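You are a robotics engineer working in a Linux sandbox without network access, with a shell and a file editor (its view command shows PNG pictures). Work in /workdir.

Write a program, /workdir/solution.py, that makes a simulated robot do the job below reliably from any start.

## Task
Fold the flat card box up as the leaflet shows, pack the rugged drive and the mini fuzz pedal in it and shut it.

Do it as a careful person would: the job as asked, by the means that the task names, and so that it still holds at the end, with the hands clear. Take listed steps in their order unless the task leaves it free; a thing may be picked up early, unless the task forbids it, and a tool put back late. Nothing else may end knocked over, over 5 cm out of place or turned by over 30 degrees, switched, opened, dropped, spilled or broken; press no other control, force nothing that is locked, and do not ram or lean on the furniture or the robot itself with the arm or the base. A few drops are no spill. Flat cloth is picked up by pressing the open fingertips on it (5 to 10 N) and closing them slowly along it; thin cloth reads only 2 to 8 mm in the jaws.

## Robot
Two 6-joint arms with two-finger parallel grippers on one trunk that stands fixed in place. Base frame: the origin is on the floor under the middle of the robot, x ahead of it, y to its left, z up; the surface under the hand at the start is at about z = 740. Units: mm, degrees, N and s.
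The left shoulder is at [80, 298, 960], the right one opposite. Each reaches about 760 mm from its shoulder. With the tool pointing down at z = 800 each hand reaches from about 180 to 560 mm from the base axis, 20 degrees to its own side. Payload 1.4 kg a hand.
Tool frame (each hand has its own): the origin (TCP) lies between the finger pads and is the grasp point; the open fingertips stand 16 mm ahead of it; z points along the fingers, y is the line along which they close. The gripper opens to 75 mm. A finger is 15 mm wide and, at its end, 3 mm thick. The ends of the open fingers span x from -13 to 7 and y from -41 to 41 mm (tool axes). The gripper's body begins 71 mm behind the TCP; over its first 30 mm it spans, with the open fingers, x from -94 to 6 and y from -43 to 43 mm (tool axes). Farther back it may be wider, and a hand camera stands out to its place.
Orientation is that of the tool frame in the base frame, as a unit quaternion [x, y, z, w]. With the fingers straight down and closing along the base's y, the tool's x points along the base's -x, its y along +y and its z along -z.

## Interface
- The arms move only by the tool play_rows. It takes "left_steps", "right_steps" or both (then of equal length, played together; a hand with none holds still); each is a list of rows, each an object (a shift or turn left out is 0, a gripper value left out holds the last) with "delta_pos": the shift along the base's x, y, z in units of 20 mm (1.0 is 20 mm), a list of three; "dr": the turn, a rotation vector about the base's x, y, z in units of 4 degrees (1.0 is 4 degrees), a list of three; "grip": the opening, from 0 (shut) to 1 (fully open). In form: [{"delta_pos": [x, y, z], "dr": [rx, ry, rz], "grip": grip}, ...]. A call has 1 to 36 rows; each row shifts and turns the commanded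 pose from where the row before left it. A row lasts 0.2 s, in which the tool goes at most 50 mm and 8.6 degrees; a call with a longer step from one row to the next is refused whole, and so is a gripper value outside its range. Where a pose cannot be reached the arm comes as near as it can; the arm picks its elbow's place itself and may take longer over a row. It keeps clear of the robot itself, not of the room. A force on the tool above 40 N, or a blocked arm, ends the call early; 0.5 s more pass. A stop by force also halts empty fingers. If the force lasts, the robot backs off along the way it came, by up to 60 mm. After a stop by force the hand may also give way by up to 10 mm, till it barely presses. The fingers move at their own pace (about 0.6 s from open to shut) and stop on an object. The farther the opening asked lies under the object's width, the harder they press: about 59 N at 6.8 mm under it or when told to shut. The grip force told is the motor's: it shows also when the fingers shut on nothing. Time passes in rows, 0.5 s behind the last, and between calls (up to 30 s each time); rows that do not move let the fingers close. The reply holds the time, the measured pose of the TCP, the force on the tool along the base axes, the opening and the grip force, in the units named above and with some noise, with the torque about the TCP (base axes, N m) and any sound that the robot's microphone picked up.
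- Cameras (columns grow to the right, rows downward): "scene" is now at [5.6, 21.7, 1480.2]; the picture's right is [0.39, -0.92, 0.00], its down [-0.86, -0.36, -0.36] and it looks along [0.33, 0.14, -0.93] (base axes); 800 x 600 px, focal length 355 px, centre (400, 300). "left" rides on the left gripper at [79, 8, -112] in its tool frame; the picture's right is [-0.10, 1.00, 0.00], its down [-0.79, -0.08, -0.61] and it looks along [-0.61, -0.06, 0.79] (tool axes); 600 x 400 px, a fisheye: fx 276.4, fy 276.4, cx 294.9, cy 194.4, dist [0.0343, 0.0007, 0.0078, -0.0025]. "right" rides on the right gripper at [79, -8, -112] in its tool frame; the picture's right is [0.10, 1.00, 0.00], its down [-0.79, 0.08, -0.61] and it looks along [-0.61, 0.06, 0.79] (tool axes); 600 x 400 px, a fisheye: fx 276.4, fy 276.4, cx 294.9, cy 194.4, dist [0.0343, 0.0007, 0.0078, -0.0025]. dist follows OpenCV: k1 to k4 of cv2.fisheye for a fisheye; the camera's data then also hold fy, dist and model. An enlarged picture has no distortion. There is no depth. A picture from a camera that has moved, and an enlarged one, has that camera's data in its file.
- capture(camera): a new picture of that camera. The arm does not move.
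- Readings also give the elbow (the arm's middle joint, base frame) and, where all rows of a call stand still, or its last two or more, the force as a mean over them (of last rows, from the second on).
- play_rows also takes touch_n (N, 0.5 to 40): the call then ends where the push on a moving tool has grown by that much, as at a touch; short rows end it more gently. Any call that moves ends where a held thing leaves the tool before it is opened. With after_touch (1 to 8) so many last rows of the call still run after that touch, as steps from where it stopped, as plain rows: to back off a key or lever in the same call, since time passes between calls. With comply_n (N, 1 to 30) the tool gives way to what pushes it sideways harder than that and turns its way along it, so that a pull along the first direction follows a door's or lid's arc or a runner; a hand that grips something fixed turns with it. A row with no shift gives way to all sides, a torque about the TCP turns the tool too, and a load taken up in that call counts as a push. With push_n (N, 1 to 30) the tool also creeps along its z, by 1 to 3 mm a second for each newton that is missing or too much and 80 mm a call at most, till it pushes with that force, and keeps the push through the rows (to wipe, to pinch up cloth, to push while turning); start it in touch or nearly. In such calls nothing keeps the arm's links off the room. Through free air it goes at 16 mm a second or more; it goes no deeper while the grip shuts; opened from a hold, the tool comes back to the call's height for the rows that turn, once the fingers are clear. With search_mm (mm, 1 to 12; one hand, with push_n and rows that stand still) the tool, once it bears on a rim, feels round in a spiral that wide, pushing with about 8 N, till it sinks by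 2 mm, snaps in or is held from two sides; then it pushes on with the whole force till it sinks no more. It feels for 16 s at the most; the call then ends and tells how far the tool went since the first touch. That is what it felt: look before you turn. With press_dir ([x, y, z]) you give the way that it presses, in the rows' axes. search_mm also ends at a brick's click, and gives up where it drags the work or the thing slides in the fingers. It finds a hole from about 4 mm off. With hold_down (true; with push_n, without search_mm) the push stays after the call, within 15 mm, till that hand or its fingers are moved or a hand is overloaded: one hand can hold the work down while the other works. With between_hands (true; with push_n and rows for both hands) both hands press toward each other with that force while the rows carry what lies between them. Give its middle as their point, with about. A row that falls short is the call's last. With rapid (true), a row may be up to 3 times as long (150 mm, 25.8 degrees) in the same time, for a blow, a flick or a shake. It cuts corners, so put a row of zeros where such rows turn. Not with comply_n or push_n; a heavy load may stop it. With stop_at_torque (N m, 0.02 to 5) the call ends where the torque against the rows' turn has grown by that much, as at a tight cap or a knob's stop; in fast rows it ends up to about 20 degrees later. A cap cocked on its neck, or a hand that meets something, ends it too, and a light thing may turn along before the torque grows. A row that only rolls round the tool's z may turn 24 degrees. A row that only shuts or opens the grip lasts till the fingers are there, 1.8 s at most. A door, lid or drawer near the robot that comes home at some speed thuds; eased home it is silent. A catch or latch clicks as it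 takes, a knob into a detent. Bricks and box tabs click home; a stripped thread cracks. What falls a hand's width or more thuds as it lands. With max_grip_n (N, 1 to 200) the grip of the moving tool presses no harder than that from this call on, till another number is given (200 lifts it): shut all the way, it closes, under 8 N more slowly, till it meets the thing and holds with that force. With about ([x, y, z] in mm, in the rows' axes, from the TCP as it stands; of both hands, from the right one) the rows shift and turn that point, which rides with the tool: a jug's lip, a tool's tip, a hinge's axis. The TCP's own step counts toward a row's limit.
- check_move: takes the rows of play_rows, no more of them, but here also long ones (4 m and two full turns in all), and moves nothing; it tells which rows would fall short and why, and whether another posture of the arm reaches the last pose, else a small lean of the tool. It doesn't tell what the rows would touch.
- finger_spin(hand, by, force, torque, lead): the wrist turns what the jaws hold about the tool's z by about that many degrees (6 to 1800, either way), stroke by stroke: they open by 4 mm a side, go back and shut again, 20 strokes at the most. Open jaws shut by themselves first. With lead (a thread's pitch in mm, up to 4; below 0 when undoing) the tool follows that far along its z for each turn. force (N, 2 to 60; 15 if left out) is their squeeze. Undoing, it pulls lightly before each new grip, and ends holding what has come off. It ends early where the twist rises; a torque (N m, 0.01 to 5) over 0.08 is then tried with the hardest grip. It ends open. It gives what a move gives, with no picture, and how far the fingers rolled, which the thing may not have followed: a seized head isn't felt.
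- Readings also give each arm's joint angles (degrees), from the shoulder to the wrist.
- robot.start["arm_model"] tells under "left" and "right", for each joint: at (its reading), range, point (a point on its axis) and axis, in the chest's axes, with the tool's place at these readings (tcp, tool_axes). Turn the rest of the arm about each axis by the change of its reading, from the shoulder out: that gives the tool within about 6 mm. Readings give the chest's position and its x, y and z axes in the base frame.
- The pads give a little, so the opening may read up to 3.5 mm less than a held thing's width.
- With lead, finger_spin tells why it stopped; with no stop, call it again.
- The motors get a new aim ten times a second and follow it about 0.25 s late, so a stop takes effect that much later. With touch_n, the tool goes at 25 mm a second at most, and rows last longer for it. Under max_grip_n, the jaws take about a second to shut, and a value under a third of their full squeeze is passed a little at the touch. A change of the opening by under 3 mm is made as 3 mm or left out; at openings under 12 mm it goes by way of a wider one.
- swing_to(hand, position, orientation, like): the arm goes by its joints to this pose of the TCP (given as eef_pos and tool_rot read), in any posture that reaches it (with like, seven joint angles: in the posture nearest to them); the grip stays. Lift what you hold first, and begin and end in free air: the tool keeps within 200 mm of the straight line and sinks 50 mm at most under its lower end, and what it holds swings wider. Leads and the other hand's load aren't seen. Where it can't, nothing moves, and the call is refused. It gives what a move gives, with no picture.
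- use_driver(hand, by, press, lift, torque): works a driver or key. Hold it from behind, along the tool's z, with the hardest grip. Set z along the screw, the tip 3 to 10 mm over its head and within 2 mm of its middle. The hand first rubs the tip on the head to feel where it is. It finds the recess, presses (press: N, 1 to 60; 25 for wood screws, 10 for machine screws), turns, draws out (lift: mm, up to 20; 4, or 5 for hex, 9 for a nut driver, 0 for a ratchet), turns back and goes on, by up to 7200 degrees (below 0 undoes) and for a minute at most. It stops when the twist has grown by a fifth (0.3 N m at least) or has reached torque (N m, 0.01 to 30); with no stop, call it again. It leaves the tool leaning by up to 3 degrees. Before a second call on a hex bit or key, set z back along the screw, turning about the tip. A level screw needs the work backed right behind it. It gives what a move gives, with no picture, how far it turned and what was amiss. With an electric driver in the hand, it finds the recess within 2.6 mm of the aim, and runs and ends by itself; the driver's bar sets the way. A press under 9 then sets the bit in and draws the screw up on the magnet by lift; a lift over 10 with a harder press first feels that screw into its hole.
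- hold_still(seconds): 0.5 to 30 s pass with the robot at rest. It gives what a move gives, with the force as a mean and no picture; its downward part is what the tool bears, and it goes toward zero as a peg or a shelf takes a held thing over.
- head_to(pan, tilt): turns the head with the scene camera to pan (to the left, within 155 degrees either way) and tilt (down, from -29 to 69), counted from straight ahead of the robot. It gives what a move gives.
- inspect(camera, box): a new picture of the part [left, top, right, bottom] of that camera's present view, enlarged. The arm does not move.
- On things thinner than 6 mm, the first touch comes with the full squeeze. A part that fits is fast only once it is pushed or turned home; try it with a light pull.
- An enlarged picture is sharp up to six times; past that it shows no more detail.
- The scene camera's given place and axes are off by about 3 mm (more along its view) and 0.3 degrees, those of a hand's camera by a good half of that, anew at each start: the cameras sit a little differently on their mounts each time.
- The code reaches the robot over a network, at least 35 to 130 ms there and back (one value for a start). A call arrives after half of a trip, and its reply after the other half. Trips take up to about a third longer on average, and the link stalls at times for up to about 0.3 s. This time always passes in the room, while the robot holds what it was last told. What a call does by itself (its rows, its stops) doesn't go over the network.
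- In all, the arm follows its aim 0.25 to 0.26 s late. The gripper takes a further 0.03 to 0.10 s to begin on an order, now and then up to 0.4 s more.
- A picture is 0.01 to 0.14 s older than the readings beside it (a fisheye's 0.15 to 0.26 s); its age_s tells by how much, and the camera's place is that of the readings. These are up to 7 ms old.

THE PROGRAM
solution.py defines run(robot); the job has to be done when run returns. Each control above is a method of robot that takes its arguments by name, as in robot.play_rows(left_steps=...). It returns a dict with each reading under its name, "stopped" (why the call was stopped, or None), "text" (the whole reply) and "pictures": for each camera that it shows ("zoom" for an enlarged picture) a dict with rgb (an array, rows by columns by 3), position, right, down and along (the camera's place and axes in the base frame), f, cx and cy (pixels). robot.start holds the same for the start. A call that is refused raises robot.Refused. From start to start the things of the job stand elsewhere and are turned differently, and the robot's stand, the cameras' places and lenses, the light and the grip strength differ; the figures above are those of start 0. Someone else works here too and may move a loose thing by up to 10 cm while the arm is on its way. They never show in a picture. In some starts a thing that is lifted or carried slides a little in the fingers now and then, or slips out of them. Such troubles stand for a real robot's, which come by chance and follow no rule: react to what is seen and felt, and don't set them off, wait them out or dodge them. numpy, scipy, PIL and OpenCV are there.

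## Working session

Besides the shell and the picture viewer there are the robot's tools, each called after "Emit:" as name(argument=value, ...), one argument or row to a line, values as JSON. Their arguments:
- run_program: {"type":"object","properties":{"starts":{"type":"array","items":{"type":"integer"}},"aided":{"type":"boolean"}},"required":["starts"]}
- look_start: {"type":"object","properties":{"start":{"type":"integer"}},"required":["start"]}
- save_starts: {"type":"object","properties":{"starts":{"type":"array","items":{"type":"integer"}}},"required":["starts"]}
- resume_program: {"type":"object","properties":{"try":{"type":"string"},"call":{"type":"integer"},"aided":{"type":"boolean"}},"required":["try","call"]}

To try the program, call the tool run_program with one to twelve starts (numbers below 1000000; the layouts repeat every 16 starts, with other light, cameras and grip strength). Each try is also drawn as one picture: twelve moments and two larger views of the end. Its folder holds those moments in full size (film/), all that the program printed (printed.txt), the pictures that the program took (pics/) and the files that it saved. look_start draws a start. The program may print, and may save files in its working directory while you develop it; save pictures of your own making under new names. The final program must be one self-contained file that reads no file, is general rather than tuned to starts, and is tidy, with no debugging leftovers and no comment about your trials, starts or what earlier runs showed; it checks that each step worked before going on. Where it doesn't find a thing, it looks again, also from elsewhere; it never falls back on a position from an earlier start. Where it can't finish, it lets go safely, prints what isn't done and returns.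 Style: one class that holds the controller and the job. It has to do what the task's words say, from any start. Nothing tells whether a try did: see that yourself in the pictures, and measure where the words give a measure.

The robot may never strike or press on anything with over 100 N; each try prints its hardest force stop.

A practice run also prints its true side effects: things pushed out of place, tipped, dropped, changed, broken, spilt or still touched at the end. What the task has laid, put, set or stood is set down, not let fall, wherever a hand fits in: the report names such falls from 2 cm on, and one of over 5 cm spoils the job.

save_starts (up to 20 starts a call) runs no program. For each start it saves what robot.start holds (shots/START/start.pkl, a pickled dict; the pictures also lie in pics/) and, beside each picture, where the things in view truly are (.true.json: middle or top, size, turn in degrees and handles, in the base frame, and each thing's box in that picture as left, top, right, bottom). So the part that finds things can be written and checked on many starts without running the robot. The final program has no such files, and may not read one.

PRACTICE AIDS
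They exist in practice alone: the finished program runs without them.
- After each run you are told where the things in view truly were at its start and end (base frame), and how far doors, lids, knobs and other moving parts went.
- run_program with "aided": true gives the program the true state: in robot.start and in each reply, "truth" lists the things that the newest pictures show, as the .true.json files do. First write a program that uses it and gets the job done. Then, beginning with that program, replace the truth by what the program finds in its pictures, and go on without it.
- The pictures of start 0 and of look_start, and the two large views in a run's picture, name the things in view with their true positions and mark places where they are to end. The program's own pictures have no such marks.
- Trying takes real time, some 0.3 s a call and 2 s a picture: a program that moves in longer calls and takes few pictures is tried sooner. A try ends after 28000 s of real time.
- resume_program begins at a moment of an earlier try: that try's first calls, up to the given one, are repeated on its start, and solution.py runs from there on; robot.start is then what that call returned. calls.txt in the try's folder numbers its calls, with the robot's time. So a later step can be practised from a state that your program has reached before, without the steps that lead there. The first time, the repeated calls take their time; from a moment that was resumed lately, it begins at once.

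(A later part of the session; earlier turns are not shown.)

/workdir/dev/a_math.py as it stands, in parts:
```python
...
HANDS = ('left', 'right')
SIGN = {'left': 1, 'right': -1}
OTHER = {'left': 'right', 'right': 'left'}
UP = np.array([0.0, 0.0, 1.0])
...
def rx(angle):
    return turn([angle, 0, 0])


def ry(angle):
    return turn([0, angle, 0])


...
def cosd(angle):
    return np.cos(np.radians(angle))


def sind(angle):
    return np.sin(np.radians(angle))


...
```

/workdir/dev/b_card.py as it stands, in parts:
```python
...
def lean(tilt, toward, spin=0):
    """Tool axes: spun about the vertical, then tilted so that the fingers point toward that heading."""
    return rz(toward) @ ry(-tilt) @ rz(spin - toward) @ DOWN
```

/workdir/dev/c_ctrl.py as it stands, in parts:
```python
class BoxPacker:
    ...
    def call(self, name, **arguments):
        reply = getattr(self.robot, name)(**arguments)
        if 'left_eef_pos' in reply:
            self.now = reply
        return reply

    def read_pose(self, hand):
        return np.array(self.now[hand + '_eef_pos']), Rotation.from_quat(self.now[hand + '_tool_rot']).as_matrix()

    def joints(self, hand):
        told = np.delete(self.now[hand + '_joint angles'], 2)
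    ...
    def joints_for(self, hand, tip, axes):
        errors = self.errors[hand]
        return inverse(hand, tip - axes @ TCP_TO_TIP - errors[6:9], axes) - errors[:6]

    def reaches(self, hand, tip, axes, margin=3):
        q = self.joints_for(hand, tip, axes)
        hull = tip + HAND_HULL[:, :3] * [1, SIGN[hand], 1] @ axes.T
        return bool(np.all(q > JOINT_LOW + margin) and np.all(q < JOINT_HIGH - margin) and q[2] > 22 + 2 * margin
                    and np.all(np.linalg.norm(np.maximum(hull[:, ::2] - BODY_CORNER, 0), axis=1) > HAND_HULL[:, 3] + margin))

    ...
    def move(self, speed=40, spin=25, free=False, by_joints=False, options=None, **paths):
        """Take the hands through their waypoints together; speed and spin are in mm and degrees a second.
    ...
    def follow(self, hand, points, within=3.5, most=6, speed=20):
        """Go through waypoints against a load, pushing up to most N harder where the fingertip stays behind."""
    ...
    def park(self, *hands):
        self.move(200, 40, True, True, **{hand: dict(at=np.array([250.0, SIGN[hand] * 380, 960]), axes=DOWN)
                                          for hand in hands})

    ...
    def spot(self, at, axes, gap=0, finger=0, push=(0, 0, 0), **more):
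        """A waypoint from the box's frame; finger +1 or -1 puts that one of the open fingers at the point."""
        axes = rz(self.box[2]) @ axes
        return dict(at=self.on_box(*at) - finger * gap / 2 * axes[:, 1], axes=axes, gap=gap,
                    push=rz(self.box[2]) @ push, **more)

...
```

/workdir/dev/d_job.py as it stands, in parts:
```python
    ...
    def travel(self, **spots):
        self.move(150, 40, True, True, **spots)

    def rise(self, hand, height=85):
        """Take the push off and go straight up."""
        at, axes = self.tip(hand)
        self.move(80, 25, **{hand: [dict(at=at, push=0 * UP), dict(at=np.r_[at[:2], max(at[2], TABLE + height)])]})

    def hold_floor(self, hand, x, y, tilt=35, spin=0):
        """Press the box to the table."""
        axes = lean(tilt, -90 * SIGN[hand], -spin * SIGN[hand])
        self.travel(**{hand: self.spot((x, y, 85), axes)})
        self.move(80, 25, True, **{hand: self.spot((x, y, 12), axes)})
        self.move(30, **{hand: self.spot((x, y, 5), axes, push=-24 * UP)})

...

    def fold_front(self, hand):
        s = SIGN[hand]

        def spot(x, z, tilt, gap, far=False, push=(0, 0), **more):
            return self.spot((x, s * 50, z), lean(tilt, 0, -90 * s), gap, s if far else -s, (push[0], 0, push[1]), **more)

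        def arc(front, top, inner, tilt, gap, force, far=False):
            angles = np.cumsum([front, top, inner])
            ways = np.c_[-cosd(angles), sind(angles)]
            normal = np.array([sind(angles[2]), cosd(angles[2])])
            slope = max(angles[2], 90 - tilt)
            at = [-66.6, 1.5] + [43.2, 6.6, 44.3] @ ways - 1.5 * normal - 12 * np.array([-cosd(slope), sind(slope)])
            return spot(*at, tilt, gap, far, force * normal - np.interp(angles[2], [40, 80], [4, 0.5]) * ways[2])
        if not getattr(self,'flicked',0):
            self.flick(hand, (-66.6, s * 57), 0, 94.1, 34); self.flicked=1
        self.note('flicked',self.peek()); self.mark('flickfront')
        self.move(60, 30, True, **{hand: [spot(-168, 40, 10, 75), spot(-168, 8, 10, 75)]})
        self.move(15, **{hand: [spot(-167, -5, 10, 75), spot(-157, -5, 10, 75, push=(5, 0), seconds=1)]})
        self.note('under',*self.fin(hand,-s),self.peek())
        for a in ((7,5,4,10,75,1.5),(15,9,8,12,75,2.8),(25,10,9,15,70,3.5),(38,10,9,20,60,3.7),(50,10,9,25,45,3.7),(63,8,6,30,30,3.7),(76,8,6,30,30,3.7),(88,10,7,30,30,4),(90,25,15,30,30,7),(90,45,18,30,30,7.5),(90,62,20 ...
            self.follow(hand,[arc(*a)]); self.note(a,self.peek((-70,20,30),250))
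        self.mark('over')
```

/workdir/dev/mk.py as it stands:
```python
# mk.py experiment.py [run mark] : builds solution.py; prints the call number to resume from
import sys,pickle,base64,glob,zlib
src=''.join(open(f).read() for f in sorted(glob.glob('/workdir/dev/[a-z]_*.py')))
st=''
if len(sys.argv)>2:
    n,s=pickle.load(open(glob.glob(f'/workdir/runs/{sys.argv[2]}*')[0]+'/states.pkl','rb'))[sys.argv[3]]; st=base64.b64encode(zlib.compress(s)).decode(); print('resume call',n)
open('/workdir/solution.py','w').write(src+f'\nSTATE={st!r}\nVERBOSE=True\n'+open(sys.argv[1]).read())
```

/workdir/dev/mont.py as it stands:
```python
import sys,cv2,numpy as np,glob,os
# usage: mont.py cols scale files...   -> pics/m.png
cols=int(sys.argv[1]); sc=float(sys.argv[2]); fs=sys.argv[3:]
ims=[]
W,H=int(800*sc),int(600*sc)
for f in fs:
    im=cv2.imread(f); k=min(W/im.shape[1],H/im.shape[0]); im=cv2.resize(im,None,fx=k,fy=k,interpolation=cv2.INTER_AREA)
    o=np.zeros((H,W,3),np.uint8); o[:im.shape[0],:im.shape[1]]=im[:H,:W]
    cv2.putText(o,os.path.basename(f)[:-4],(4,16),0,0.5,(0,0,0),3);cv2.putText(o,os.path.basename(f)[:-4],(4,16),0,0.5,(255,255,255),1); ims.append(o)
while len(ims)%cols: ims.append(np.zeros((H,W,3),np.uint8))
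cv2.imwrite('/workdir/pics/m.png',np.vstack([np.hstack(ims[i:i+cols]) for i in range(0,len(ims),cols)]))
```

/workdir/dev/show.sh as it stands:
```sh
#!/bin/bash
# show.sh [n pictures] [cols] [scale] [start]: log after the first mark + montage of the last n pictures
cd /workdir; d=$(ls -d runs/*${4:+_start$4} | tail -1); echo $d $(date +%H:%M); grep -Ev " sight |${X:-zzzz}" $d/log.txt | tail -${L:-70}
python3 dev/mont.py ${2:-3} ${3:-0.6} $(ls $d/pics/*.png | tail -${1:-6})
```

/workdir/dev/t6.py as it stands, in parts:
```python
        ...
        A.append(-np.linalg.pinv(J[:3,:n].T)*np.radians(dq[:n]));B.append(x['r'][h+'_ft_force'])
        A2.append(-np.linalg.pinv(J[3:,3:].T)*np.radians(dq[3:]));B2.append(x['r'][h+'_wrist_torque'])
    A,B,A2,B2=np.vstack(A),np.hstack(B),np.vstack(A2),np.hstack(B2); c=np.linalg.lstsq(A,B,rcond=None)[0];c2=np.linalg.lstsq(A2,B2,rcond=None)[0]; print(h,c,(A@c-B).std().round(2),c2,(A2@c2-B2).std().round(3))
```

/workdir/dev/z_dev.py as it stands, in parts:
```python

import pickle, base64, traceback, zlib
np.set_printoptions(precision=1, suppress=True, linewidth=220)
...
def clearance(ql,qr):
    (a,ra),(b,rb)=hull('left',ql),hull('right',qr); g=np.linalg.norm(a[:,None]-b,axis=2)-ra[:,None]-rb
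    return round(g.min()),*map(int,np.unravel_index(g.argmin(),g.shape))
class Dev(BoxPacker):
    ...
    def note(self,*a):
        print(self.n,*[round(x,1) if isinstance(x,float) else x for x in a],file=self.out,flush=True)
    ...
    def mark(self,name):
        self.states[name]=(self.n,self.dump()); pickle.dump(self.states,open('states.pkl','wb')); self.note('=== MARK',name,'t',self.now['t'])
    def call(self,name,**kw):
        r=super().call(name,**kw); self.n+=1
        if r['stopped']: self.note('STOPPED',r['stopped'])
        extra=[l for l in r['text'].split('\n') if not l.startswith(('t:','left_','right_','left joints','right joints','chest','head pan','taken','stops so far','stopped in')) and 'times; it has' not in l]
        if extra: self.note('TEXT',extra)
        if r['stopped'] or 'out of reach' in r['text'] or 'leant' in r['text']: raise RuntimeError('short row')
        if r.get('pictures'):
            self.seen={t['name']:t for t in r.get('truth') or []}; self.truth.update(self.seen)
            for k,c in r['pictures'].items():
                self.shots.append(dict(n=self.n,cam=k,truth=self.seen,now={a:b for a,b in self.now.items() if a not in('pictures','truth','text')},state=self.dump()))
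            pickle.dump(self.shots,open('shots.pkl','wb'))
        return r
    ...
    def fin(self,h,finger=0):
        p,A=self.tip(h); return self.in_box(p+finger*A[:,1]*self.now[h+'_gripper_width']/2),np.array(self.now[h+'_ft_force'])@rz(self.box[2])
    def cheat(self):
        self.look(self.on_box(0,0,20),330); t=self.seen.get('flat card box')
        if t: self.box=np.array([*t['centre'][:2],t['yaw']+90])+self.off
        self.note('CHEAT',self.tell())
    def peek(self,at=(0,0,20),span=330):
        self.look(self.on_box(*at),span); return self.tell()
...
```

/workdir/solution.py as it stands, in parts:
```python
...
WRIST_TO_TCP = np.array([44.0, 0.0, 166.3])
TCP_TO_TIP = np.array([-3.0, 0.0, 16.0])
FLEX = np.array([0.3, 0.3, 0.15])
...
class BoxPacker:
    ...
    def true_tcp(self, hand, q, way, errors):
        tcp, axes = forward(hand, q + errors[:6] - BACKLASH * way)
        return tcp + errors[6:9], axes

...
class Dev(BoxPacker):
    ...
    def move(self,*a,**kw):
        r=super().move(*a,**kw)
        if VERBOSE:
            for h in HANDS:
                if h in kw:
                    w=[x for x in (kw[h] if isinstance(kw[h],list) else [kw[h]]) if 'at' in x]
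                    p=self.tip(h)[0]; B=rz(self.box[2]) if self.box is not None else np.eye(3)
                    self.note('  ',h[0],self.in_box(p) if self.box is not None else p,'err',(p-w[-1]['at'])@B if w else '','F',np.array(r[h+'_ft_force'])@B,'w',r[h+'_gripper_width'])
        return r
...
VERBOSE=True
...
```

View /workdir/start0/pics/000_scene.png

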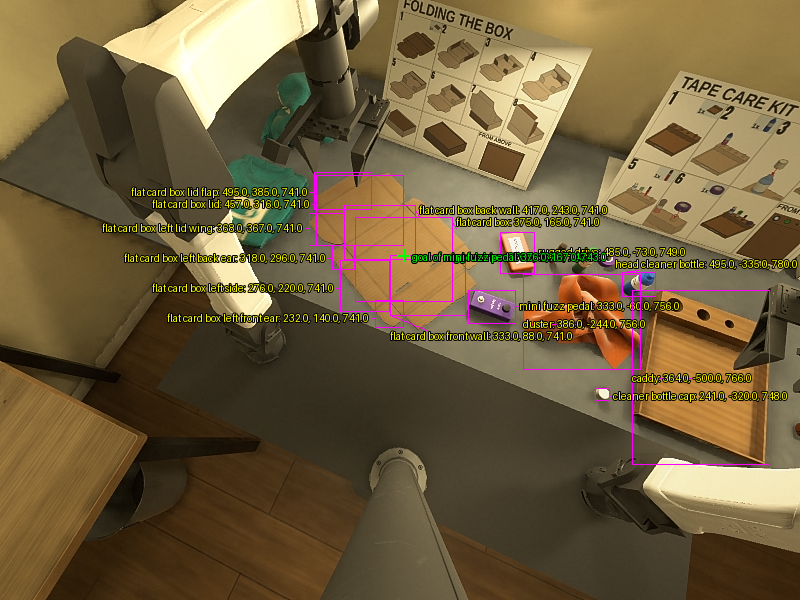

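View /workdir/runs/032_start12/pics/283_zoom.png

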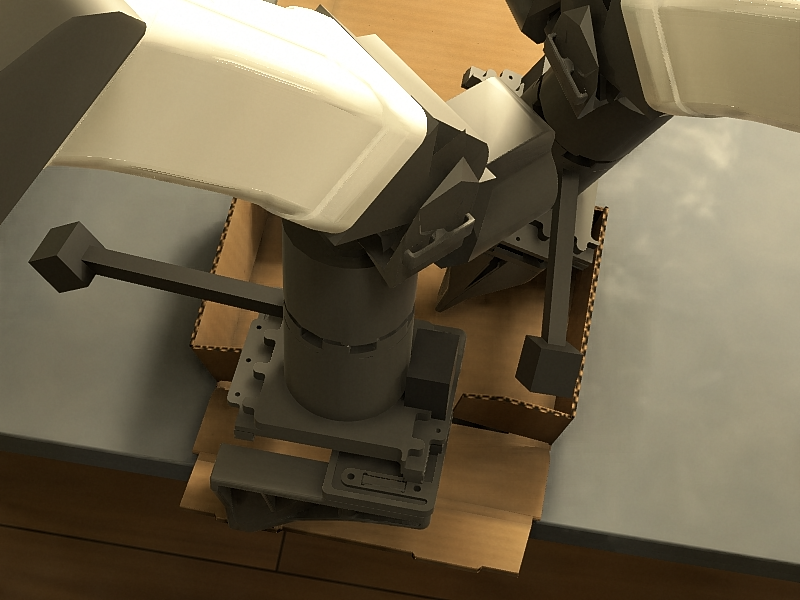

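View /workdir/runs/032_start12/film.png

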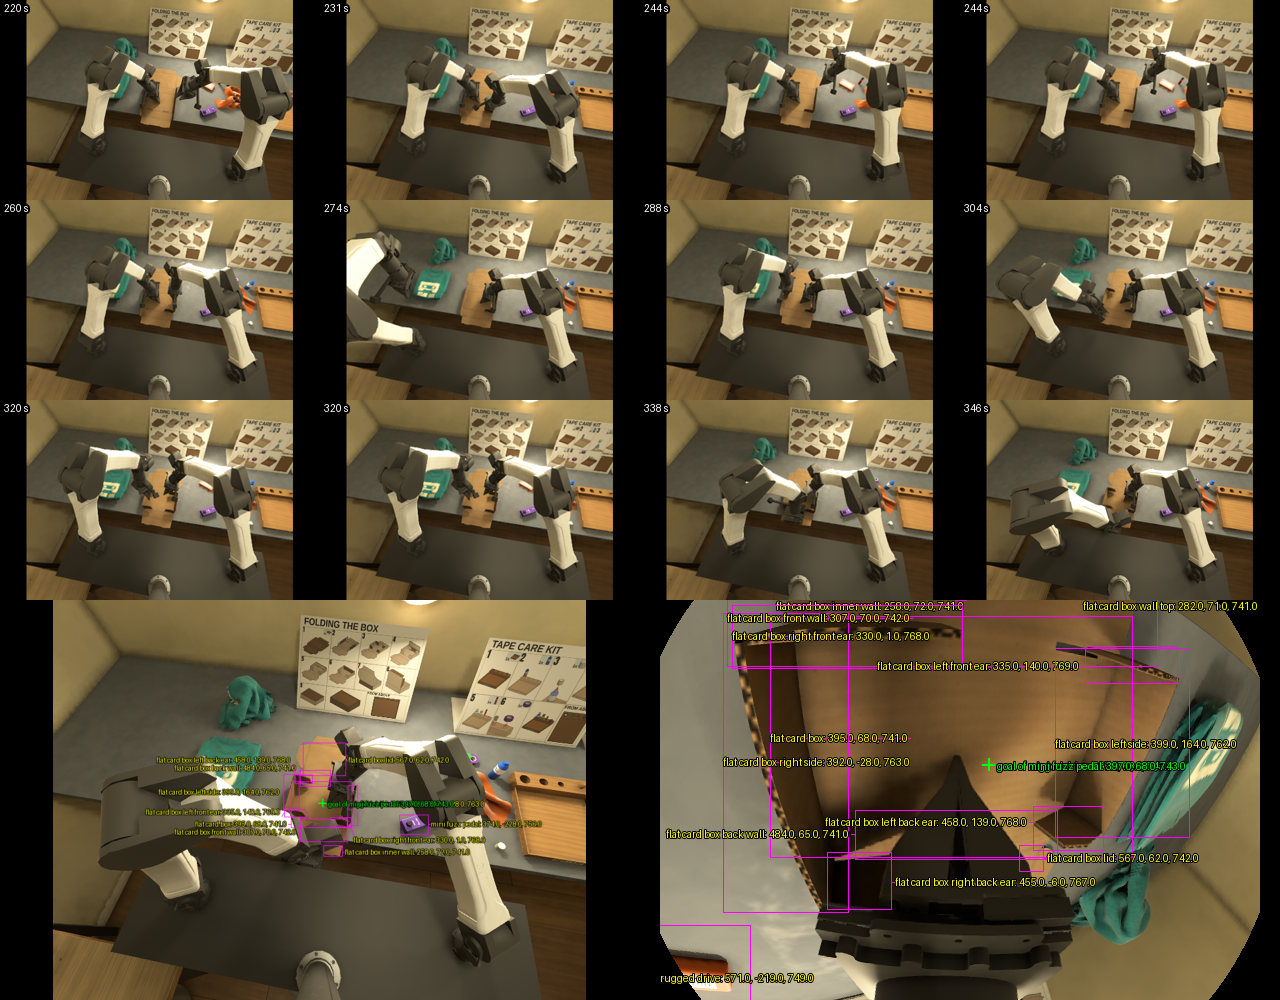

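```bash
cd /workdir && cat dev/e10.py; cat > dev/dry.py <<'EOF'
# dry.py : helper for offline reach / clearance questions
import glob,os,numpy as np
os.chdir('/tmp')
src=''.join(open(f).read() for f in sorted(glob.glob('/workdir/dev/[a-z]_*.py')))
STATE='';VERBOSE=False
exec(src)
class R: start={h+k:v for h in HANDS for k,v in (('_eef_pos',[300,SIGN[h]*300,1000]),('_tool_rot',[0,1,0,0]))}
d=BoxPacker(R); d.box=np.array([390,75,0.])
def Q(h,w): return d.joints_for(h,w['at'],w['axes'])
def ok(h,w): return d.reaches(h,w['at'],w['axes'])
def pair(l,r): return ok('left',l),ok('right',r),clearance(Q('left',l),Q('right',r)) if np.isfinite([Q('left',l),Q('right',r)]).all() else None
EOF
cat > /tmp/t.py <<'EOF'
exec(open('/workdir/dev/dry.py').read())
for ht,hs,hx in ((25,90,30),(30,60,30),(30,45,20),(35,60,20),(35,45,20)):
    r=d.spot((hx,0,3),lean(ht,90,hs))
    print(ht,hs,hx)
    for x,z,t,gap,roll in ((-158,2,5,70,0),(-140,50,-22,70,0),(-140,50,-10,70,0),(-66,70,20,30,25),(-30,45,10,0,25),(-63,20,0,0,25),(-63,20,0,0,35)):
        print('   ',x,z,t,roll,pair(d.spot((x,0,z),rx(-roll)@lean(t,0,-90),gap,-1),r),end='')
    print()
EOF
python3 /tmp/t.py
```

```text
def experiment(d):
    global VERBOSE
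    VERBOSE=False
    d.rise('right'); d.hold_floor('right',15,-15,25); d.cheat(); d.mark('held')
    d.fold_front('left')
25 90 30
    -158 2 5 0 (True, True, (15, 2, 5))    -140 50 -22 0 (True, True, (-56, 2, 0))    -140 50 -10 0 (True, True, (-57, 2, 5))    -66 70 20 25 (True, True, (31, 9, 7))    -30 45 10 25 (True, True, (-9, 8, 7))    -63 20 0 25 (True, True, (2, 3, 4))    -63 20 0 35 (True, True, (5, 7, 7))
30 60 30
    -158 2 5 0 (True, True, (34, 2, 5))    -140 50 -22 0 (True, True, (-53, 2, 0))    -140 50 -10 0 (True, True, (-32, 2, 5))    -66 70 20 25 (True, True, (50, 10, 8))    -30 45 10 25 (True, True, (16, 9, 8))    -63 20 0 25 (True, True, (22, 7, 8))    -63 20 0 35 (True, True, (28, 7, 8))
30 45 20
    -158 2 5 0 (True, True, (35, 2, 5))    -140 50 -22 0 (True, True, (-53, 2, 0))    -140 50 -10 0 (True, True, (-28, 2, 5))    -66 70 20 25 (True, True, (46, 10, 8))    -30 45 10 25 (True, True, (12, 9, 8))    -63 20 0 25 (True, True, (17, 7, 8))    -63 20 0 35 (True, True, (24, 7, 8))
35 60 20
    -158 2 5 0 (True, True, (31, 2, 5))    -140 50 -22 0 (True, True, (-54, 4, 0))    -140 50 -10 0 (True, True, (-23, 2, 5))    -66 70 20 25 (True, True, (45, 10, 8))    -30 45 10 25 (True, True, (13, 9, 8))    -63 20 0 25 (True, True, (16, 7, 8))    -63 20 0 35 (True, True, (25, 7, 8))
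35 45 20
    -158 2 5 0 (True, True, (39, 2, 5))    -140 50 -22 0 (True, True, (-46, 4, 0))    -140 50 -10 0 (True, True, (-16, 2, 5))    -66 70 20 25 (True, True, (50, 10, 8))    -30 45 10 25 (True, True, (17, 9, 8))    -63 20 0 25 (True, True, (21, 7, 8))    -63 20 0 35 (True, True, (29, 7, 8))
```

```bash
cd /workdir
python3 - <<'EOF'
import re
p='/workdir/dev/d_job.py'; s=open(p).read()
s=s[:s.index('    def fold_front')]
s+='''    def tip_tray(self, hand, end, slant, first, last):
        """Take the tray by a side and tip it onto its front (end -1) or back (1), so that the table bends that crease."""
        s = SIGN[hand]
        side = rx(-s * slant)
        grip = np.array([end * 15 - 10, s * 91.4, 1.5]) + 14 * side[:, 2]
        crease = np.array([end * 66.6, 0, 1.5])

        def spot(angle=0, up=0, gap=0, force=0):
            tipped = ry(end * angle)
            return self.spot(crease + tipped @ (grip + up * side[:, 2] - crease), tipped @ side @ lean(first, 0), gap,
                             push=(0, 0, -force))
        angles = np.linspace(0, abs(last - first), 7)
        self.travel(**{hand: spot(0, 65, 30)})
        self.move(50, 25, True, **{hand: spot(0, 0, 30)})
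        self.move(**{hand: [spot(), dict(seconds=0.8)]})
        self.rise(OTHER[hand]); self.park(OTHER[hand])
        self.note('pinched',self.now[hand+'_gripper_width'],self.peek())
        self.move(30, 20, **{hand: [spot(angle, force=min(angle / 2, 9)) for angle in angles]})
        self.call('hold_still', seconds=3)
        self.note('tipped',*self.fin(hand),self.peek())
        self.move(30, 20, **{hand: [spot(angle, force=np.clip(angle - angles[-3], 1, 9)) for angle in angles[::-1]]})
        self.note('back',*self.fin(hand),self.peek())
        self.move(40, **{hand: [dict(push=0 * UP), dict(gap=30), dict(seconds=0.4), spot(0, 65, 30)]})

    def fold_front(self, hand):
        s = SIGN[hand]

        def spot(x, z, tilt, gap, roll, far=False, push=(0, 0), **more):
            return self.spot((x, 0, z), rx(-s * roll) @ lean(tilt, 0, -90 * s), gap, s if far else -s, (push[0], 0, push[1]), **more)

        def panel(front, top, inner):
            """The inner wall's edge, and the directions along that wall and into it."""
            angles = np.cumsum([front, top, inner])
            ways = np.c_[-cosd(angles), sind(angles)]
            normal = np.array([sind(angles[2]), cosd(angles[2])])
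            return [-66.6, 1.5] + [43.2, 6.6, 41.3] @ ways - 1.5 * normal, ways[2], normal

        def lift(folds, tilt, gap, force):
            edge, along, normal = panel(*folds)
            return spot(*(edge + 18 * np.array([sind(tilt), -cosd(tilt)])), tilt, gap, 15,
                        push=force * normal - np.interp(sum(folds), [20, 70], [4, 0]) * along)

        def roll_over(folds, tilt, gap, force):
            edge, along, normal = panel(*folds)
            return spot(*(edge - 11 * along - [3, 0]), tilt, gap, 20, True, force * normal)
        if not getattr(self,'flicked',0):
            self.travel(**{hand: spot(-172, 90, 10, 70, 15)})
            self.move(60, 25, True, **{hand: spot(-170, 12, 10, 70, 15)})
            for a in (((25,3,3),10,70,2),((40,7,6),15,60,4),((55,7,6),20,50,4.3),((70,7,6),25,40,4.5),((85,7,6),25,40,4.7),((90,20,15),25,40,7)):
                self.follow(hand,[lift(*a)]); self.note(a,self.peek((-70,20,30),250))
            self.call('hold_still', seconds=4)
            self.move(40, **{hand: [lift((70,7,6),25,40,2), spot(-125,65,15,40,15), spot(-125,105,15,40,15)]})
            self.flicked=1; self.cheat(); self.mark('stage1')
'''
open(p,'w').write(s)
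EOF
cat > dev/e10.py <<'EOF'
def experiment(d):
    global VERBOSE
    VERBOSE=False
    d.tip_tray('left',-1,12,-15,33); d.park('left'); d.cheat(); d.mark('tipped')
    d.hold_floor('right',25,0,32,55); d.cheat(); d.mark('held')
    d.fold_front('left')
EOF
cat > /tmp/t.py <<'EOF'
exec(open('/workdir/dev/dry.py').read())
for bx in (378,395,420):
  d.box[0]=bx
  print(bx,[(t,ok('left',d.spot((-25 if t<10 else -40,94,15 if t<10 else 40),rx(-12)@lean(t,0)))) for t in (-30,-25,-20,-15,-10,25,30,35,40,45)])
EOF
python3 /tmp/t.py; python3 dev/mk.py dev/e10.py 031 ears
```

```text
378 [(-30, True), (-25, True), (-20, True), (-15, True), (-10, True), (25, True), (30, True), (35, True), (40, True), (45, True)]
395 [(-30, True), (-25, True), (-20, True), (-15, True), (-10, True), (25, True), (30, True), (35, True), (40, True), (45, True)]
420 [(-30, True), (-25, True), (-20, True), (-15, True), (-10, True), (25, True), (30, True), (35, True), (40, True), (45, True)]
resume call 224
```

Emit:
resume_program(
  try="031_start12",
  call=224,
  aided=true,
)

```text
start 12: the program ran to its end; ended at 332 s after 7 calls; force stops 0; side effects: post box left side is still touched; picture: runs/034_start12/film.png
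truly, at the start (base frame, mm): flat card box middle [441.0, 22.0, 741.0], turned -90.0 degrees; rugged drive middle [571.0, -219.0, 749.0], turned 153.0 degrees; flat card box inside top [443.0, 22.0, 743.0], turned -90.0 degrees; mini fuzz pedal middle [374.0, -228.0, 756.0], turned 29.0 degrees; flat card box inner wall middle [303.0, 22.0, 741.0], turned to -0.0 degrees (shut 90.0, open 0.0); flat card box wall top middle [328.0, 22.0, 741.0], turned to -0.0 degrees (shut 90.0, open 0.0); cleaner bottle cap middle [341.0, -470.0, 748.0], turned 90.0 degrees; flat card box front wall middle [353.0, 22.0, 741.0], turned to -0.0 degrees (shut 90.0, open 0.0); flat card box left front ear middle [350.0, 135.0, 741.0], turned to -0.0 degrees (shut 90.0, open 0.0); flat card box right front ear middle [351.0, -91.0, 741.0], turned to -0.0 degrees (shut 90.0, open 0.0); flat card box left side middle [441.0, 135.0, 741.0], turned to 0.0 degrees (shut 90.0, open 0.0); flat card box right side middle [441.0, -91.0, 741.0], turned to 0.0 degrees (shut 90.0, open 0.0); duster middle [486.0, -394.0, 756.0], its own corners [[472.0, -278.0, 742.0], [413.0, -367.0, 741.0], [402.0, -487.0, 741.0], [553.0, -401.0, 741.0]], 29% lying open; flat card box back wall middle [529.0, 22.0, 741.0], turned to -0.0 degrees (shut 90.0, open 0.0); flat card box left back ear middle [528.0, 135.0, 741.0], turned to 0.0 degrees (shut 90.0, open 0.0); flat card box right back ear middle [529.0, -91.0, 741.0], turned to 0.0 degrees (shut 90.0, open 0.0)
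truly, at the end (base frame, mm): flat card box middle [364.0, 73.0, 785.0], turned -90.0 degrees; rugged drive middle [571.0, -219.0, 749.0], turned 153.0 degrees; flat card box inside top [365.0, 73.0, 787.0], turned -90.0 degrees; mini fuzz pedal middle [374.0, -228.0, 756.0], turned 29.0 degrees; flat card box left side middle [351.0, 170.0, 801.0], turned to 77.7 degrees (shut 90.0, open 0.0); flat card box left front ear middle [299.0, 143.0, 764.0], turned to 89.4 degrees (shut 90.0, open 0.0); flat card box left back ear middle [393.0, 146.0, 844.0], turned to 97.1 degrees (shut 90.0, open 0.0); flat card box front wall middle [292.0, 74.0, 741.0], turned to 40.6 degrees (shut 90.0, open 0.0); flat card box wall top middle [267.0, 74.0, 741.0], turned to -0.0 degrees (shut 90.0, open 0.0); flat card box inner wall middle [243.0, 74.0, 741.0], turned to -0.0 degrees (shut 90.0, open 0.0); flat card box back wall middle [432.0, 73.0, 842.0], turned to -0.5 degrees (shut 90.0, open 0.0); flat card box right front ear middle [299.0, 4.0, 764.0], turned to 90.2 degrees (shut 90.0, open 0.0); flat card box right back ear middle [394.0, 1.0, 845.0], turned to 94.6 degrees (shut 90.0, open 0.0); flat card box right side middle [350.0, -23.0, 801.0], turned to 77.3 degrees (shut 90.0, open 0.0); flat card box left lid wing middle [497.0, 176.0, 897.0], turned to 0.0 degrees (shut 90.0, open 0.0); flat card box lid middle [495.0, 73.0, 896.0], turned to -0.0 degrees (shut 90.0, open 0.0)
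truly, parts that move: flat card box inner wall turns from 90 (shut) to 0 (open) degrees: -0 at the start, -0 to -0 on the way, -0 at the end; flat card box wall top turns from 90 (shut) to 0 (open) degrees: -0 at the start, -0 to -0 on the way, -0 at the end; flat card box front wall turns from 90 (shut) to 0 (open) degrees: -0 at the start, -0 to 40.6 on the way, 40.6 at the end; flat card box left front ear turns from 90 (shut) to 0 (open) degrees: -0 at the start, -0 to 90.2 on the way, 89.4 at the end; flat card box right front ear turns from 90 (shut) to 0 (open) degrees: -0 at the start, -0 to 90.9 on the way, 90.2 at the end; flat card box left side turns from 90 (shut) to 0 (open) degrees: 0 at the start, 0 to 77.9 on the way, 77.7 at the end; flat card box right side turns from 90 (shut) to 0 (open) degrees: 0 at the start, 0 to 77.3 on the way, 77.3 at the end; flat card box back wall turns from 90 (shut) to 0 (open) degrees: -0 at the start, -0.5 to 0.1 on the way, -0.5 at the end
EXC
```

```bash
cd /workdir && L=50 dev/show.sh 9 3 0.5
```

```text
runs/034_start12 05:35
230 pinched 2.1 lb=97 lf=90 ls=78 rb=95 rf=91 rs=77 box=[393, 70, 742],-1,t0
231 TEXT ["left hand out of reach, approached as far as the arm can: row 13 (row 13: the arm would meet the robot's body; short by 7.0 mm and 3.0 degrees)"]
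231 EXC [('experiment', 787), ('tip_tray', 672), ('move', 751), ('move', 325), ('play', 723), ('play', 367), ('call', 743)] RuntimeError('short row')
231 === MARK end t 332.4
```

View /workdir/pics/m.png

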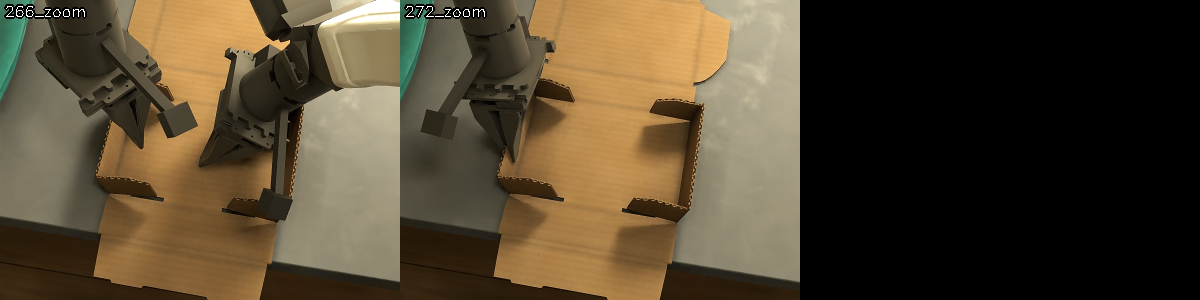

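```bash
cd /workdir && python3 - <<'EOF'
p='/workdir/dev/c_ctrl.py'; s=open(p).read()
s=s.replace("""                return reply
        for hand in rows:
""","""                return reply
            for hand in rows:
                if hand + ' hand out of reach' in reply['text']:
                    self.doubt[hand] += np.diag([100.0] * 3 + [9.0] * 3 + [0] * 6)
        for hand in rows:
""")
open(p,'w').write(s)
p='/workdir/dev/z_dev.py'; s=open(p).read()
s=s.replace("if r['stopped'] or 'out of reach' in r['text'] or 'leant' in r['text']: raise RuntimeError('short row')","if STRICT and (r['stopped'] or 'leant' in r['text']): raise RuntimeError('stop')").replace("import pickle,","STRICT=True\nimport pickle,")
open(p,'w').write(s)
EOF
sed -i "s/-1,12,-15,33/-1,12,-35,20/" dev/e10.py; python3 dev/mk.py dev/e10.py 031 ears
```

```text
resume call 224
```

Emit:
resume_program(
  try="031_start12",
  call=224,
  aided=true,
)

```text
start 12: the program ran to its end; ended at 316 s after 0 calls; force stops 0; side effects: post box is still touched; post box right back ear is still touched; picture: runs/035_start12/film.png
truly, at the start (base frame, mm): flat card box middle [441.0, 22.0, 741.0], turned -90.0 degrees; rugged drive middle [571.0, -219.0, 749.0], turned 153.0 degrees; flat card box inside top [443.0, 22.0, 743.0], turned -90.0 degrees; mini fuzz pedal middle [374.0, -228.0, 756.0], turned 29.0 degrees; flat card box inner wall middle [303.0, 22.0, 741.0], turned to -0.0 degrees (shut 90.0, open 0.0); flat card box wall top middle [328.0, 22.0, 741.0], turned to -0.0 degrees (shut 90.0, open 0.0); cleaner bottle cap middle [341.0, -470.0, 748.0], turned 90.0 degrees; flat card box front wall middle [353.0, 22.0, 741.0], turned to -0.0 degrees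 (shut 90.0, open 0.0); flat card box left front ear middle [350.0, 135.0, 741.0], turned to -0.0 degrees (shut 90.0, open 0.0); flat card box right front ear middle [351.0, -91.0, 741.0], turned to -0.0 degrees (shut 90.0, open 0.0); flat card box left side middle [441.0, 135.0, 741.0], turned to 0.0 degrees (shut 90.0, open 0.0); flat card box right side middle [441.0, -91.0, 741.0], turned to 0.0 degrees (shut 90.0, open 0.0); duster middle [486.0, -394.0, 756.0], its own corners [[472.0, -278.0, 742.0], [413.0, -367.0, 741.0], [402.0, -487.0, 741.0], [553.0, -401.0, 741.0]], 29% lying open; flat card box back wall middle [529.0, 22.0, 741.0], turned to -0.0 degrees (shut 90.0, open 0.0); flat card box left back ear middle [528.0, 135.0, 741.0], turned to 0.0 degrees (shut 90.0, open 0.0); flat card box right back ear middle [529.0, -91.0, 741.0], turned to 0.0 degrees (shut 90.0, open 0.0)
truly, at the end (base frame, mm): flat card box middle [393.0, 70.0, 741.0], turned -91.0 degrees; rugged drive middle [571.0, -219.0, 749.0], turned 153.0 degrees; flat card box inside top [395.0, 70.0, 743.0], turned -91.0 degrees; mini fuzz pedal middle [374.0, -228.0, 756.0], turned 29.0 degrees; flat card box front wall middle [305.0, 71.0, 742.0], turned to 0.0 degrees (shut 90.0, open 0.0); flat card box right front ear middle [329.0, 1.0, 768.0], turned to 90.9 degrees (shut 90.0, open 0.0); flat card box left front ear middle [331.0, 141.0, 769.0], turned to 90.2 degrees (shut 90.0, open 0.0); flat card box right side middle [392.0, -27.0, 763.0], turned to 77.3 degrees (shut 90.0, open 0.0); flat card box right back ear middle [453.0, -4.0, 768.0], turned to 95.3 degrees (shut 90.0, open 0.0); flat card box back wall middle [481.0, 69.0, 741.0], turned to 0.1 degrees (shut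 90.0, open 0.0); flat card box left side middle [394.0, 167.0, 762.0], turned to 75.7 degrees (shut 90.0, open 0.0); flat card box wall top middle [280.0, 71.0, 742.0], turned to -0.0 degrees (shut 90.0, open 0.0); flat card box left back ear middle [454.0, 142.0, 768.0], turned to 97.2 degrees (shut 90.0, open 0.0); flat card box inner wall middle [256.0, 71.0, 742.0], turned to -0.0 degrees (shut 90.0, open 0.0); flat card box lid middle [564.0, 67.0, 742.0], turned to -0.1 degrees (shut 90.0, open 0.0); flat card box right lid wing middle [566.0, -36.0, 742.0], turned to 0.0 degrees (shut 90.0, open 0.0)
truly, parts that move: flat card box inner wall turns from 90 (shut) to 0 (open) degrees: -0 at the start, -0 to -0 on the way, -0 at the end; flat card box wall top turns from 90 (shut) to 0 (open) degrees: -0 at the start, -0 to -0 on the way, -0 at the end; flat card box front wall turns from 90 (shut) to 0 (open) degrees: -0 at the start, -0 to -0 on the way, 0 at the end; flat card box left front ear turns from 90 (shut) to 0 (open) degrees: -0 at the start, -0 to 90.2 on the way, 90.2 at the end; flat card box right front ear turns from 90 (shut) to 0 (open) degrees: -0 at the start, -0 to 90.9 on the way, 90.9 at the end; flat card box left side turns from 90 (shut) to 0 (open) degrees: 0 at the start, 0 to 75.7 on the way, 75.7 at the end; flat card box right side turns from 90 (shut) to 0 (open) degrees: 0 at the start, 0 to 77.3 on the way, 77.3 at the end; flat card box back wall turns from 90 (shut) to 0 (open) degrees: -0 at the start, -0 to 0.1 on the way, 0.1 at the end
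EXC
```

```bash
cd /workdir && L=50 dev/show.sh 12 4 0.42
```

```text
runs/035_start12 05:36
224 EXC [('experiment', 791), ('tip_tray', 670), ('travel', 572), ('move', 755), ('move', 320)] RuntimeError('the left hand does not reach [367. 182. 819.] [11.5 63.1 57.8 92.3 72.4  4. ]')
224 === MARK end t 316.1
```

View /workdir/pics/m.png

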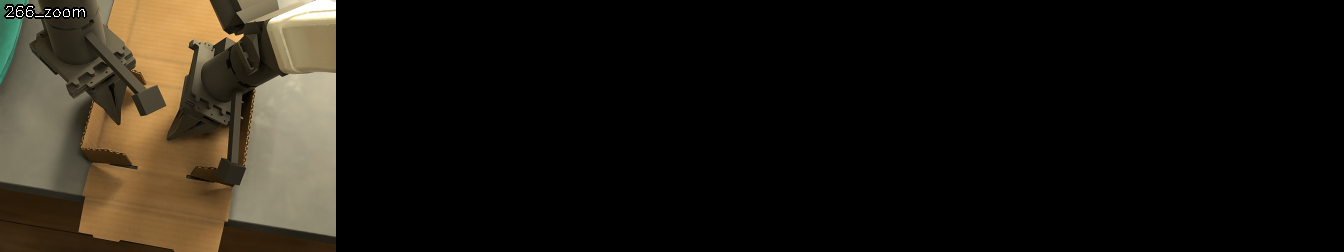

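```bash
cd /workdir && cat >> dev/mk.py <<'EOF'
# offline dry run: perfect tracking, no pictures
import os,numpy as np
if not os.environ.get('NODRY'):
  os.chdir('/tmp'); G={}; exec(compile(open('/workdir/solution.py').read(),'sol','exec'),G); H=G['HANDS']
  now={h+k:v for h in H for k,v in (('_eef_pos',[300,G['SIGN'][h]*300,1000]),('_tool_rot',[0,1,0,0]),('_gripper_width',2.2),('_ft_force',[0,0,0]),('_wrist_torque',[0,0,0]))}; now.update(t=0,stopped=None,text='')
  class R: start=now
  class Dry(G['Dev']):
    def joints(s,h): return s.planned[h][2] if h in s.planned else np.array([0,10,80,85,90,0.])
    def call(s,*a,**k): return now
    def look(s,*a,**k): pass
    cheat=snap=look
    def mark(s,n): s.last=n
    def note(s,*a): pass
    def tell(s): return ''
    def play(s,track,*a):
        import traceback; fr=[f for f in traceback.extract_stack() if f.filename=='sol' and f.name not in('move','travel','follow','go')][-1]; w=(fr.name,fr.lineno)
        n=max(map(len,track.values())); c=min(G['clearance'](*[track[h][k][0] if h in track else s.joints(h) for h in H]) for k in range(n))
        if c[0]<8 and (w,0) not in said: said.add((w,0)); print('DRY clear',c,w)
        for h in track:
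            for q,_,_ in track[h]:
                t,A=s.true_tcp(h,q,0,s.errors[h]); t=t+A@G['TCP_TO_TIP']
                if not s.reaches(h,t,A,2) and (w,1) not in said: said.add((w,1)); print('DRY reach',h,w,q.round(),t.round())
        return now
  said=set(); G['VERBOSE']=False
  try: G['experiment'](Dry(R))
  except Exception as e:
    import traceback; print('DRY EXC',[(f.name,f.lineno) for f in traceback.extract_tb(e.__traceback__)][1:],repr(e))
EOF
python3 - <<'EOF'
p='/workdir/dev/d_job.py'; s=open(p).read()
s=s.replace("tipped @ side @ lean(first, 0), gap","tipped @ side @ lean(first + up / 5, 0), gap")
open(p,'w').write(s)
EOF
sed -i "s/-1,12,-35,20/-1,12,-25,25/" dev/e10.py; python3 dev/mk.py dev/e10.py 031 ears
```

```text
resume call 224
```

Emit:
resume_program(
  try="031_start12",
  call=224,
  aided=true,
)

```text
start 12: the program ran to its end; ended at 381 s after 38 calls; force stops 0; side effects: post box is still touched; picture: runs/036_start12/film.png
truly, at the start (base frame, mm): flat card box middle [441.0, 22.0, 741.0], turned -90.0 degrees; rugged drive middle [571.0, -219.0, 749.0], turned 153.0 degrees; flat card box inside top [443.0, 22.0, 743.0], turned -90.0 degrees; mini fuzz pedal middle [374.0, -228.0, 756.0], turned 29.0 degrees; flat card box inner wall middle [303.0, 22.0, 741.0], turned to -0.0 degrees (shut 90.0, open 0.0); flat card box wall top middle [328.0, 22.0, 741.0], turned to -0.0 degrees (shut 90.0, open 0.0); cleaner bottle cap middle [341.0, -470.0, 748.0], turned 90.0 degrees; flat card box front wall middle [353.0, 22.0, 741.0], turned to -0.0 degrees (shut 90.0, open 0.0); flat card box left front ear middle [350.0, 135.0, 741.0], turned to -0.0 degrees (shut 90.0, open 0.0); flat card box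 right front ear middle [351.0, -91.0, 741.0], turned to -0.0 degrees (shut 90.0, open 0.0); flat card box left side middle [441.0, 135.0, 741.0], turned to 0.0 degrees (shut 90.0, open 0.0); flat card box right side middle [441.0, -91.0, 741.0], turned to 0.0 degrees (shut 90.0, open 0.0); duster middle [486.0, -394.0, 756.0], its own corners [[472.0, -278.0, 742.0], [413.0, -367.0, 741.0], [402.0, -487.0, 741.0], [553.0, -401.0, 741.0]], 29% lying open; flat card box back wall middle [529.0, 22.0, 741.0], turned to -0.0 degrees (shut 90.0, open 0.0); flat card box left back ear middle [528.0, 135.0, 741.0], turned to 0.0 degrees (shut 90.0, open 0.0); flat card box right back ear middle [529.0, -91.0, 741.0], turned to 0.0 degrees (shut 90.0, open 0.0)
truly, at the end (base frame, mm): flat card box middle [392.0, 68.0, 741.0], turned -91.0 degrees; rugged drive middle [571.0, -219.0, 749.0], turned 153.0 degrees; flat card box inside top [394.0, 68.0, 743.0], turned -91.0 degrees; mini fuzz pedal middle [374.0, -228.0, 756.0], turned 29.0 degrees; flat card box back wall middle [480.0, 66.0, 741.0], turned to 0.1 degrees (shut 90.0, open 0.0); flat card box right back ear middle [452.0, -6.0, 768.0], turned to 94.5 degrees (shut 90.0, open 0.0); flat card box inner wall middle [284.0, 70.0, 799.0], turned to 1.2 degrees (shut 90.0, open 0.0); flat card box right side middle [390.0, -28.0, 763.0], turned to 76.9 degrees (shut 90.0, open 0.0); flat card box left back ear middle [453.0, 141.0, 768.0], turned to 97.2 degrees (shut 90.0, open 0.0); flat card box front wall middle [312.0, 69.0, 759.0], turned to 53.6 degrees (shut 90.0, open 0.0); flat card box right front ear middle [328.0, -1.0, 769.0], turned to 90.9 degrees (shut 90.0, open 0.0); flat card box wall top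 middle [298.0, 70.0, 779.0], turned to 1.2 degrees (shut 90.0, open 0.0); flat card box left side middle [394.0, 165.0, 762.0], turned to 74.8 degrees (shut 90.0, open 0.0); flat card box left front ear middle [330.0, 140.0, 769.0], turned to 90.2 degrees (shut 90.0, open 0.0); flat card box lid middle [563.0, 65.0, 742.0], turned to -0.0 degrees (shut 90.0, open 0.0); flat card box right lid wing middle [564.0, -38.0, 742.0], turned to 0.0 degrees (shut 90.0, open 0.0)
truly, parts that move: flat card box inner wall turns from 90 (shut) to 0 (open) degrees: -0 at the start, -0 to 6.1 on the way, 1.2 at the end; flat card box wall top turns from 90 (shut) to 0 (open) degrees: -0 at the start, -0 to 7.9 on the way, 1.2 at the end; flat card box front wall turns from 90 (shut) to 0 (open) degrees: -0 at the start, -0 to 94.5 on the way, 53.6 at the end; flat card box left front ear turns from 90 (shut) to 0 (open) degrees: -0 at the start, -0 to 107.5 on the way, 90.2 at the end; flat card box right front ear turns from 90 (shut) to 0 (open) degrees: -0 at the start, -0 to 111.4 on the way, 90.9 at the end; flat card box left side turns from 90 (shut) to 0 (open) degrees: 0 at the start, 0 to 78.3 on the way, 74.8 at the end; flat card box right side turns from 90 (shut) to 0 (open) degrees: 0 at the start, 0 to 77.3 on the way, 76.9 at the end; flat card box back wall turns from 90 (shut) to 0 (open) degrees: -0 at the start, -0.5 to 0.1 on the way, 0.1 at the end
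```

```bash
cd /workdir && L=50 dev/show.sh 12 4 0.42
```

```text
runs/036_start12 05:39
230 pinched 2.1 lb=97 lf=90 ls=78 rb=95 rf=91 rs=77 box=[393, 70, 742],-1,t0
233 tipped [-62.4  97.1  39.4] [ 4.2  2.8 11.3] F=48 lb=97 lf=89 ls=78 rb=95 rf=90 rs=77 box=[360, 73, 790],0,t47
235 back [-26.5  92.6  16.7] [-11.7   1.9   3.5] F=24 lb=97 lf=89 ls=78 rb=95 rf=90 rs=77 box=[392, 68, 742],-1,t0
238 CHEAT F=24 lb=97 lf=89 ls=77 rf=90 box=[392, 68, 741],-1,t0
238 === MARK tipped t 345.2
242 CHEAT F=24 lb=97 lf=89 ls=77 rb=95 rf=90 rs=77 box=[392, 68, 741],-1,t0
242 === MARK held t 353.1
245    follow [-110.2    1.6   31. ] lack -2.8 [-3.8  4.3 -1.3] push 3.7
246 ((25, 3, 3), 10, 70, 2) F=28 lb=97 lf=89 ls=77 rb=95 rf=90 rs=77 T=1 box=[392, 68, 741],-1,t0
247    follow [-96.6   2.   56.3] lack -9.8 [-10.    3.4  -4.6] push 4.2
248 ((40, 7, 6), 15, 60, 4) F=46 I=5 lb=97 lf=89 ls=77 rb=94 rf=90 rs=77 T=6 box=[392, 68, 741],-1,t0
249    follow [-81.7   2.2  71.8] lack -13.0 [-13.3   3.2  -5. ] push 4.3
250 ((55, 7, 6), 20, 50, 4.3) F=64 I=5 lb=97 lf=89 ls=77 rb=94 rf=90 rs=77 T=7 box=[392, 68, 741],-1,t0
251    follow [-63.6   2.2  81.2] lack -13.1 [-13.7   4.2  -6.7] push 4.5
252 ((70, 7, 6), 25, 40, 4.5) F=84 I=5 lb=97 lf=89 ls=77 rb=94 rf=90 rs=77 T=6 box=[392, 68, 741],-1,t0
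253 TEXT ['left hand out of reach, approached as far as the arm can: row 6 (row 6: the arm would meet the other arm; short by 4.0 mm and 0.0 degrees)']
253    follow [-40.1   2.2  84.1] lack -3.3 [-5.4  3.8 -5.4] push 4.7
254 ((85, 7, 6), 25, 40, 4.7) F=93 I=6 lb=97 lf=104 ls=76 rb=94 rf=104 rs=77 T=7 box=[392, 68, 741],-1,t0
255 TEXT ['left hand out of reach, approached as far as the arm can: row 1 (row 1: the arm would meet the other arm; short by 12.0 mm and 2.0 degrees)']
255    follow [-16.1   2.2  77.4] lack 24.2 [ 19.4   2.7 -11.5] push 7.0
256 TEXT ['left hand out of reach, approached as far as the arm can: row 1 (row 1: the arm would meet the other arm; short by 4.0 mm and 1.0 degrees)']
256    follow [-16.1   2.2  77.4] lack 24.6 [ 19.4   2.7 -11.5] push 8.5
257    follow [-16.1   2.2  77.4] lack 24.0 [ 18.3   2.7 -11.4] push 10.0
258    follow [-16.1   2.2  77.4] lack 23.4 [ 17.1   2.6 -11.4] push 11.5
259 ((90, 20, 15), 25, 40, 7) F=94 I=6 lb=97 lf=107 ls=76 rb=94 rf=109 rs=77 T=8 box=[392, 68, 741],-1,t0
262 CHEAT F=54 I=1 lb=97 lf=90 ls=75 rb=94 rf=91 rs=77 T=1 box=[392, 68, 741],-1,t0
262 === MARK stage1 t 380.7
262 === MARK end t 380.7
```

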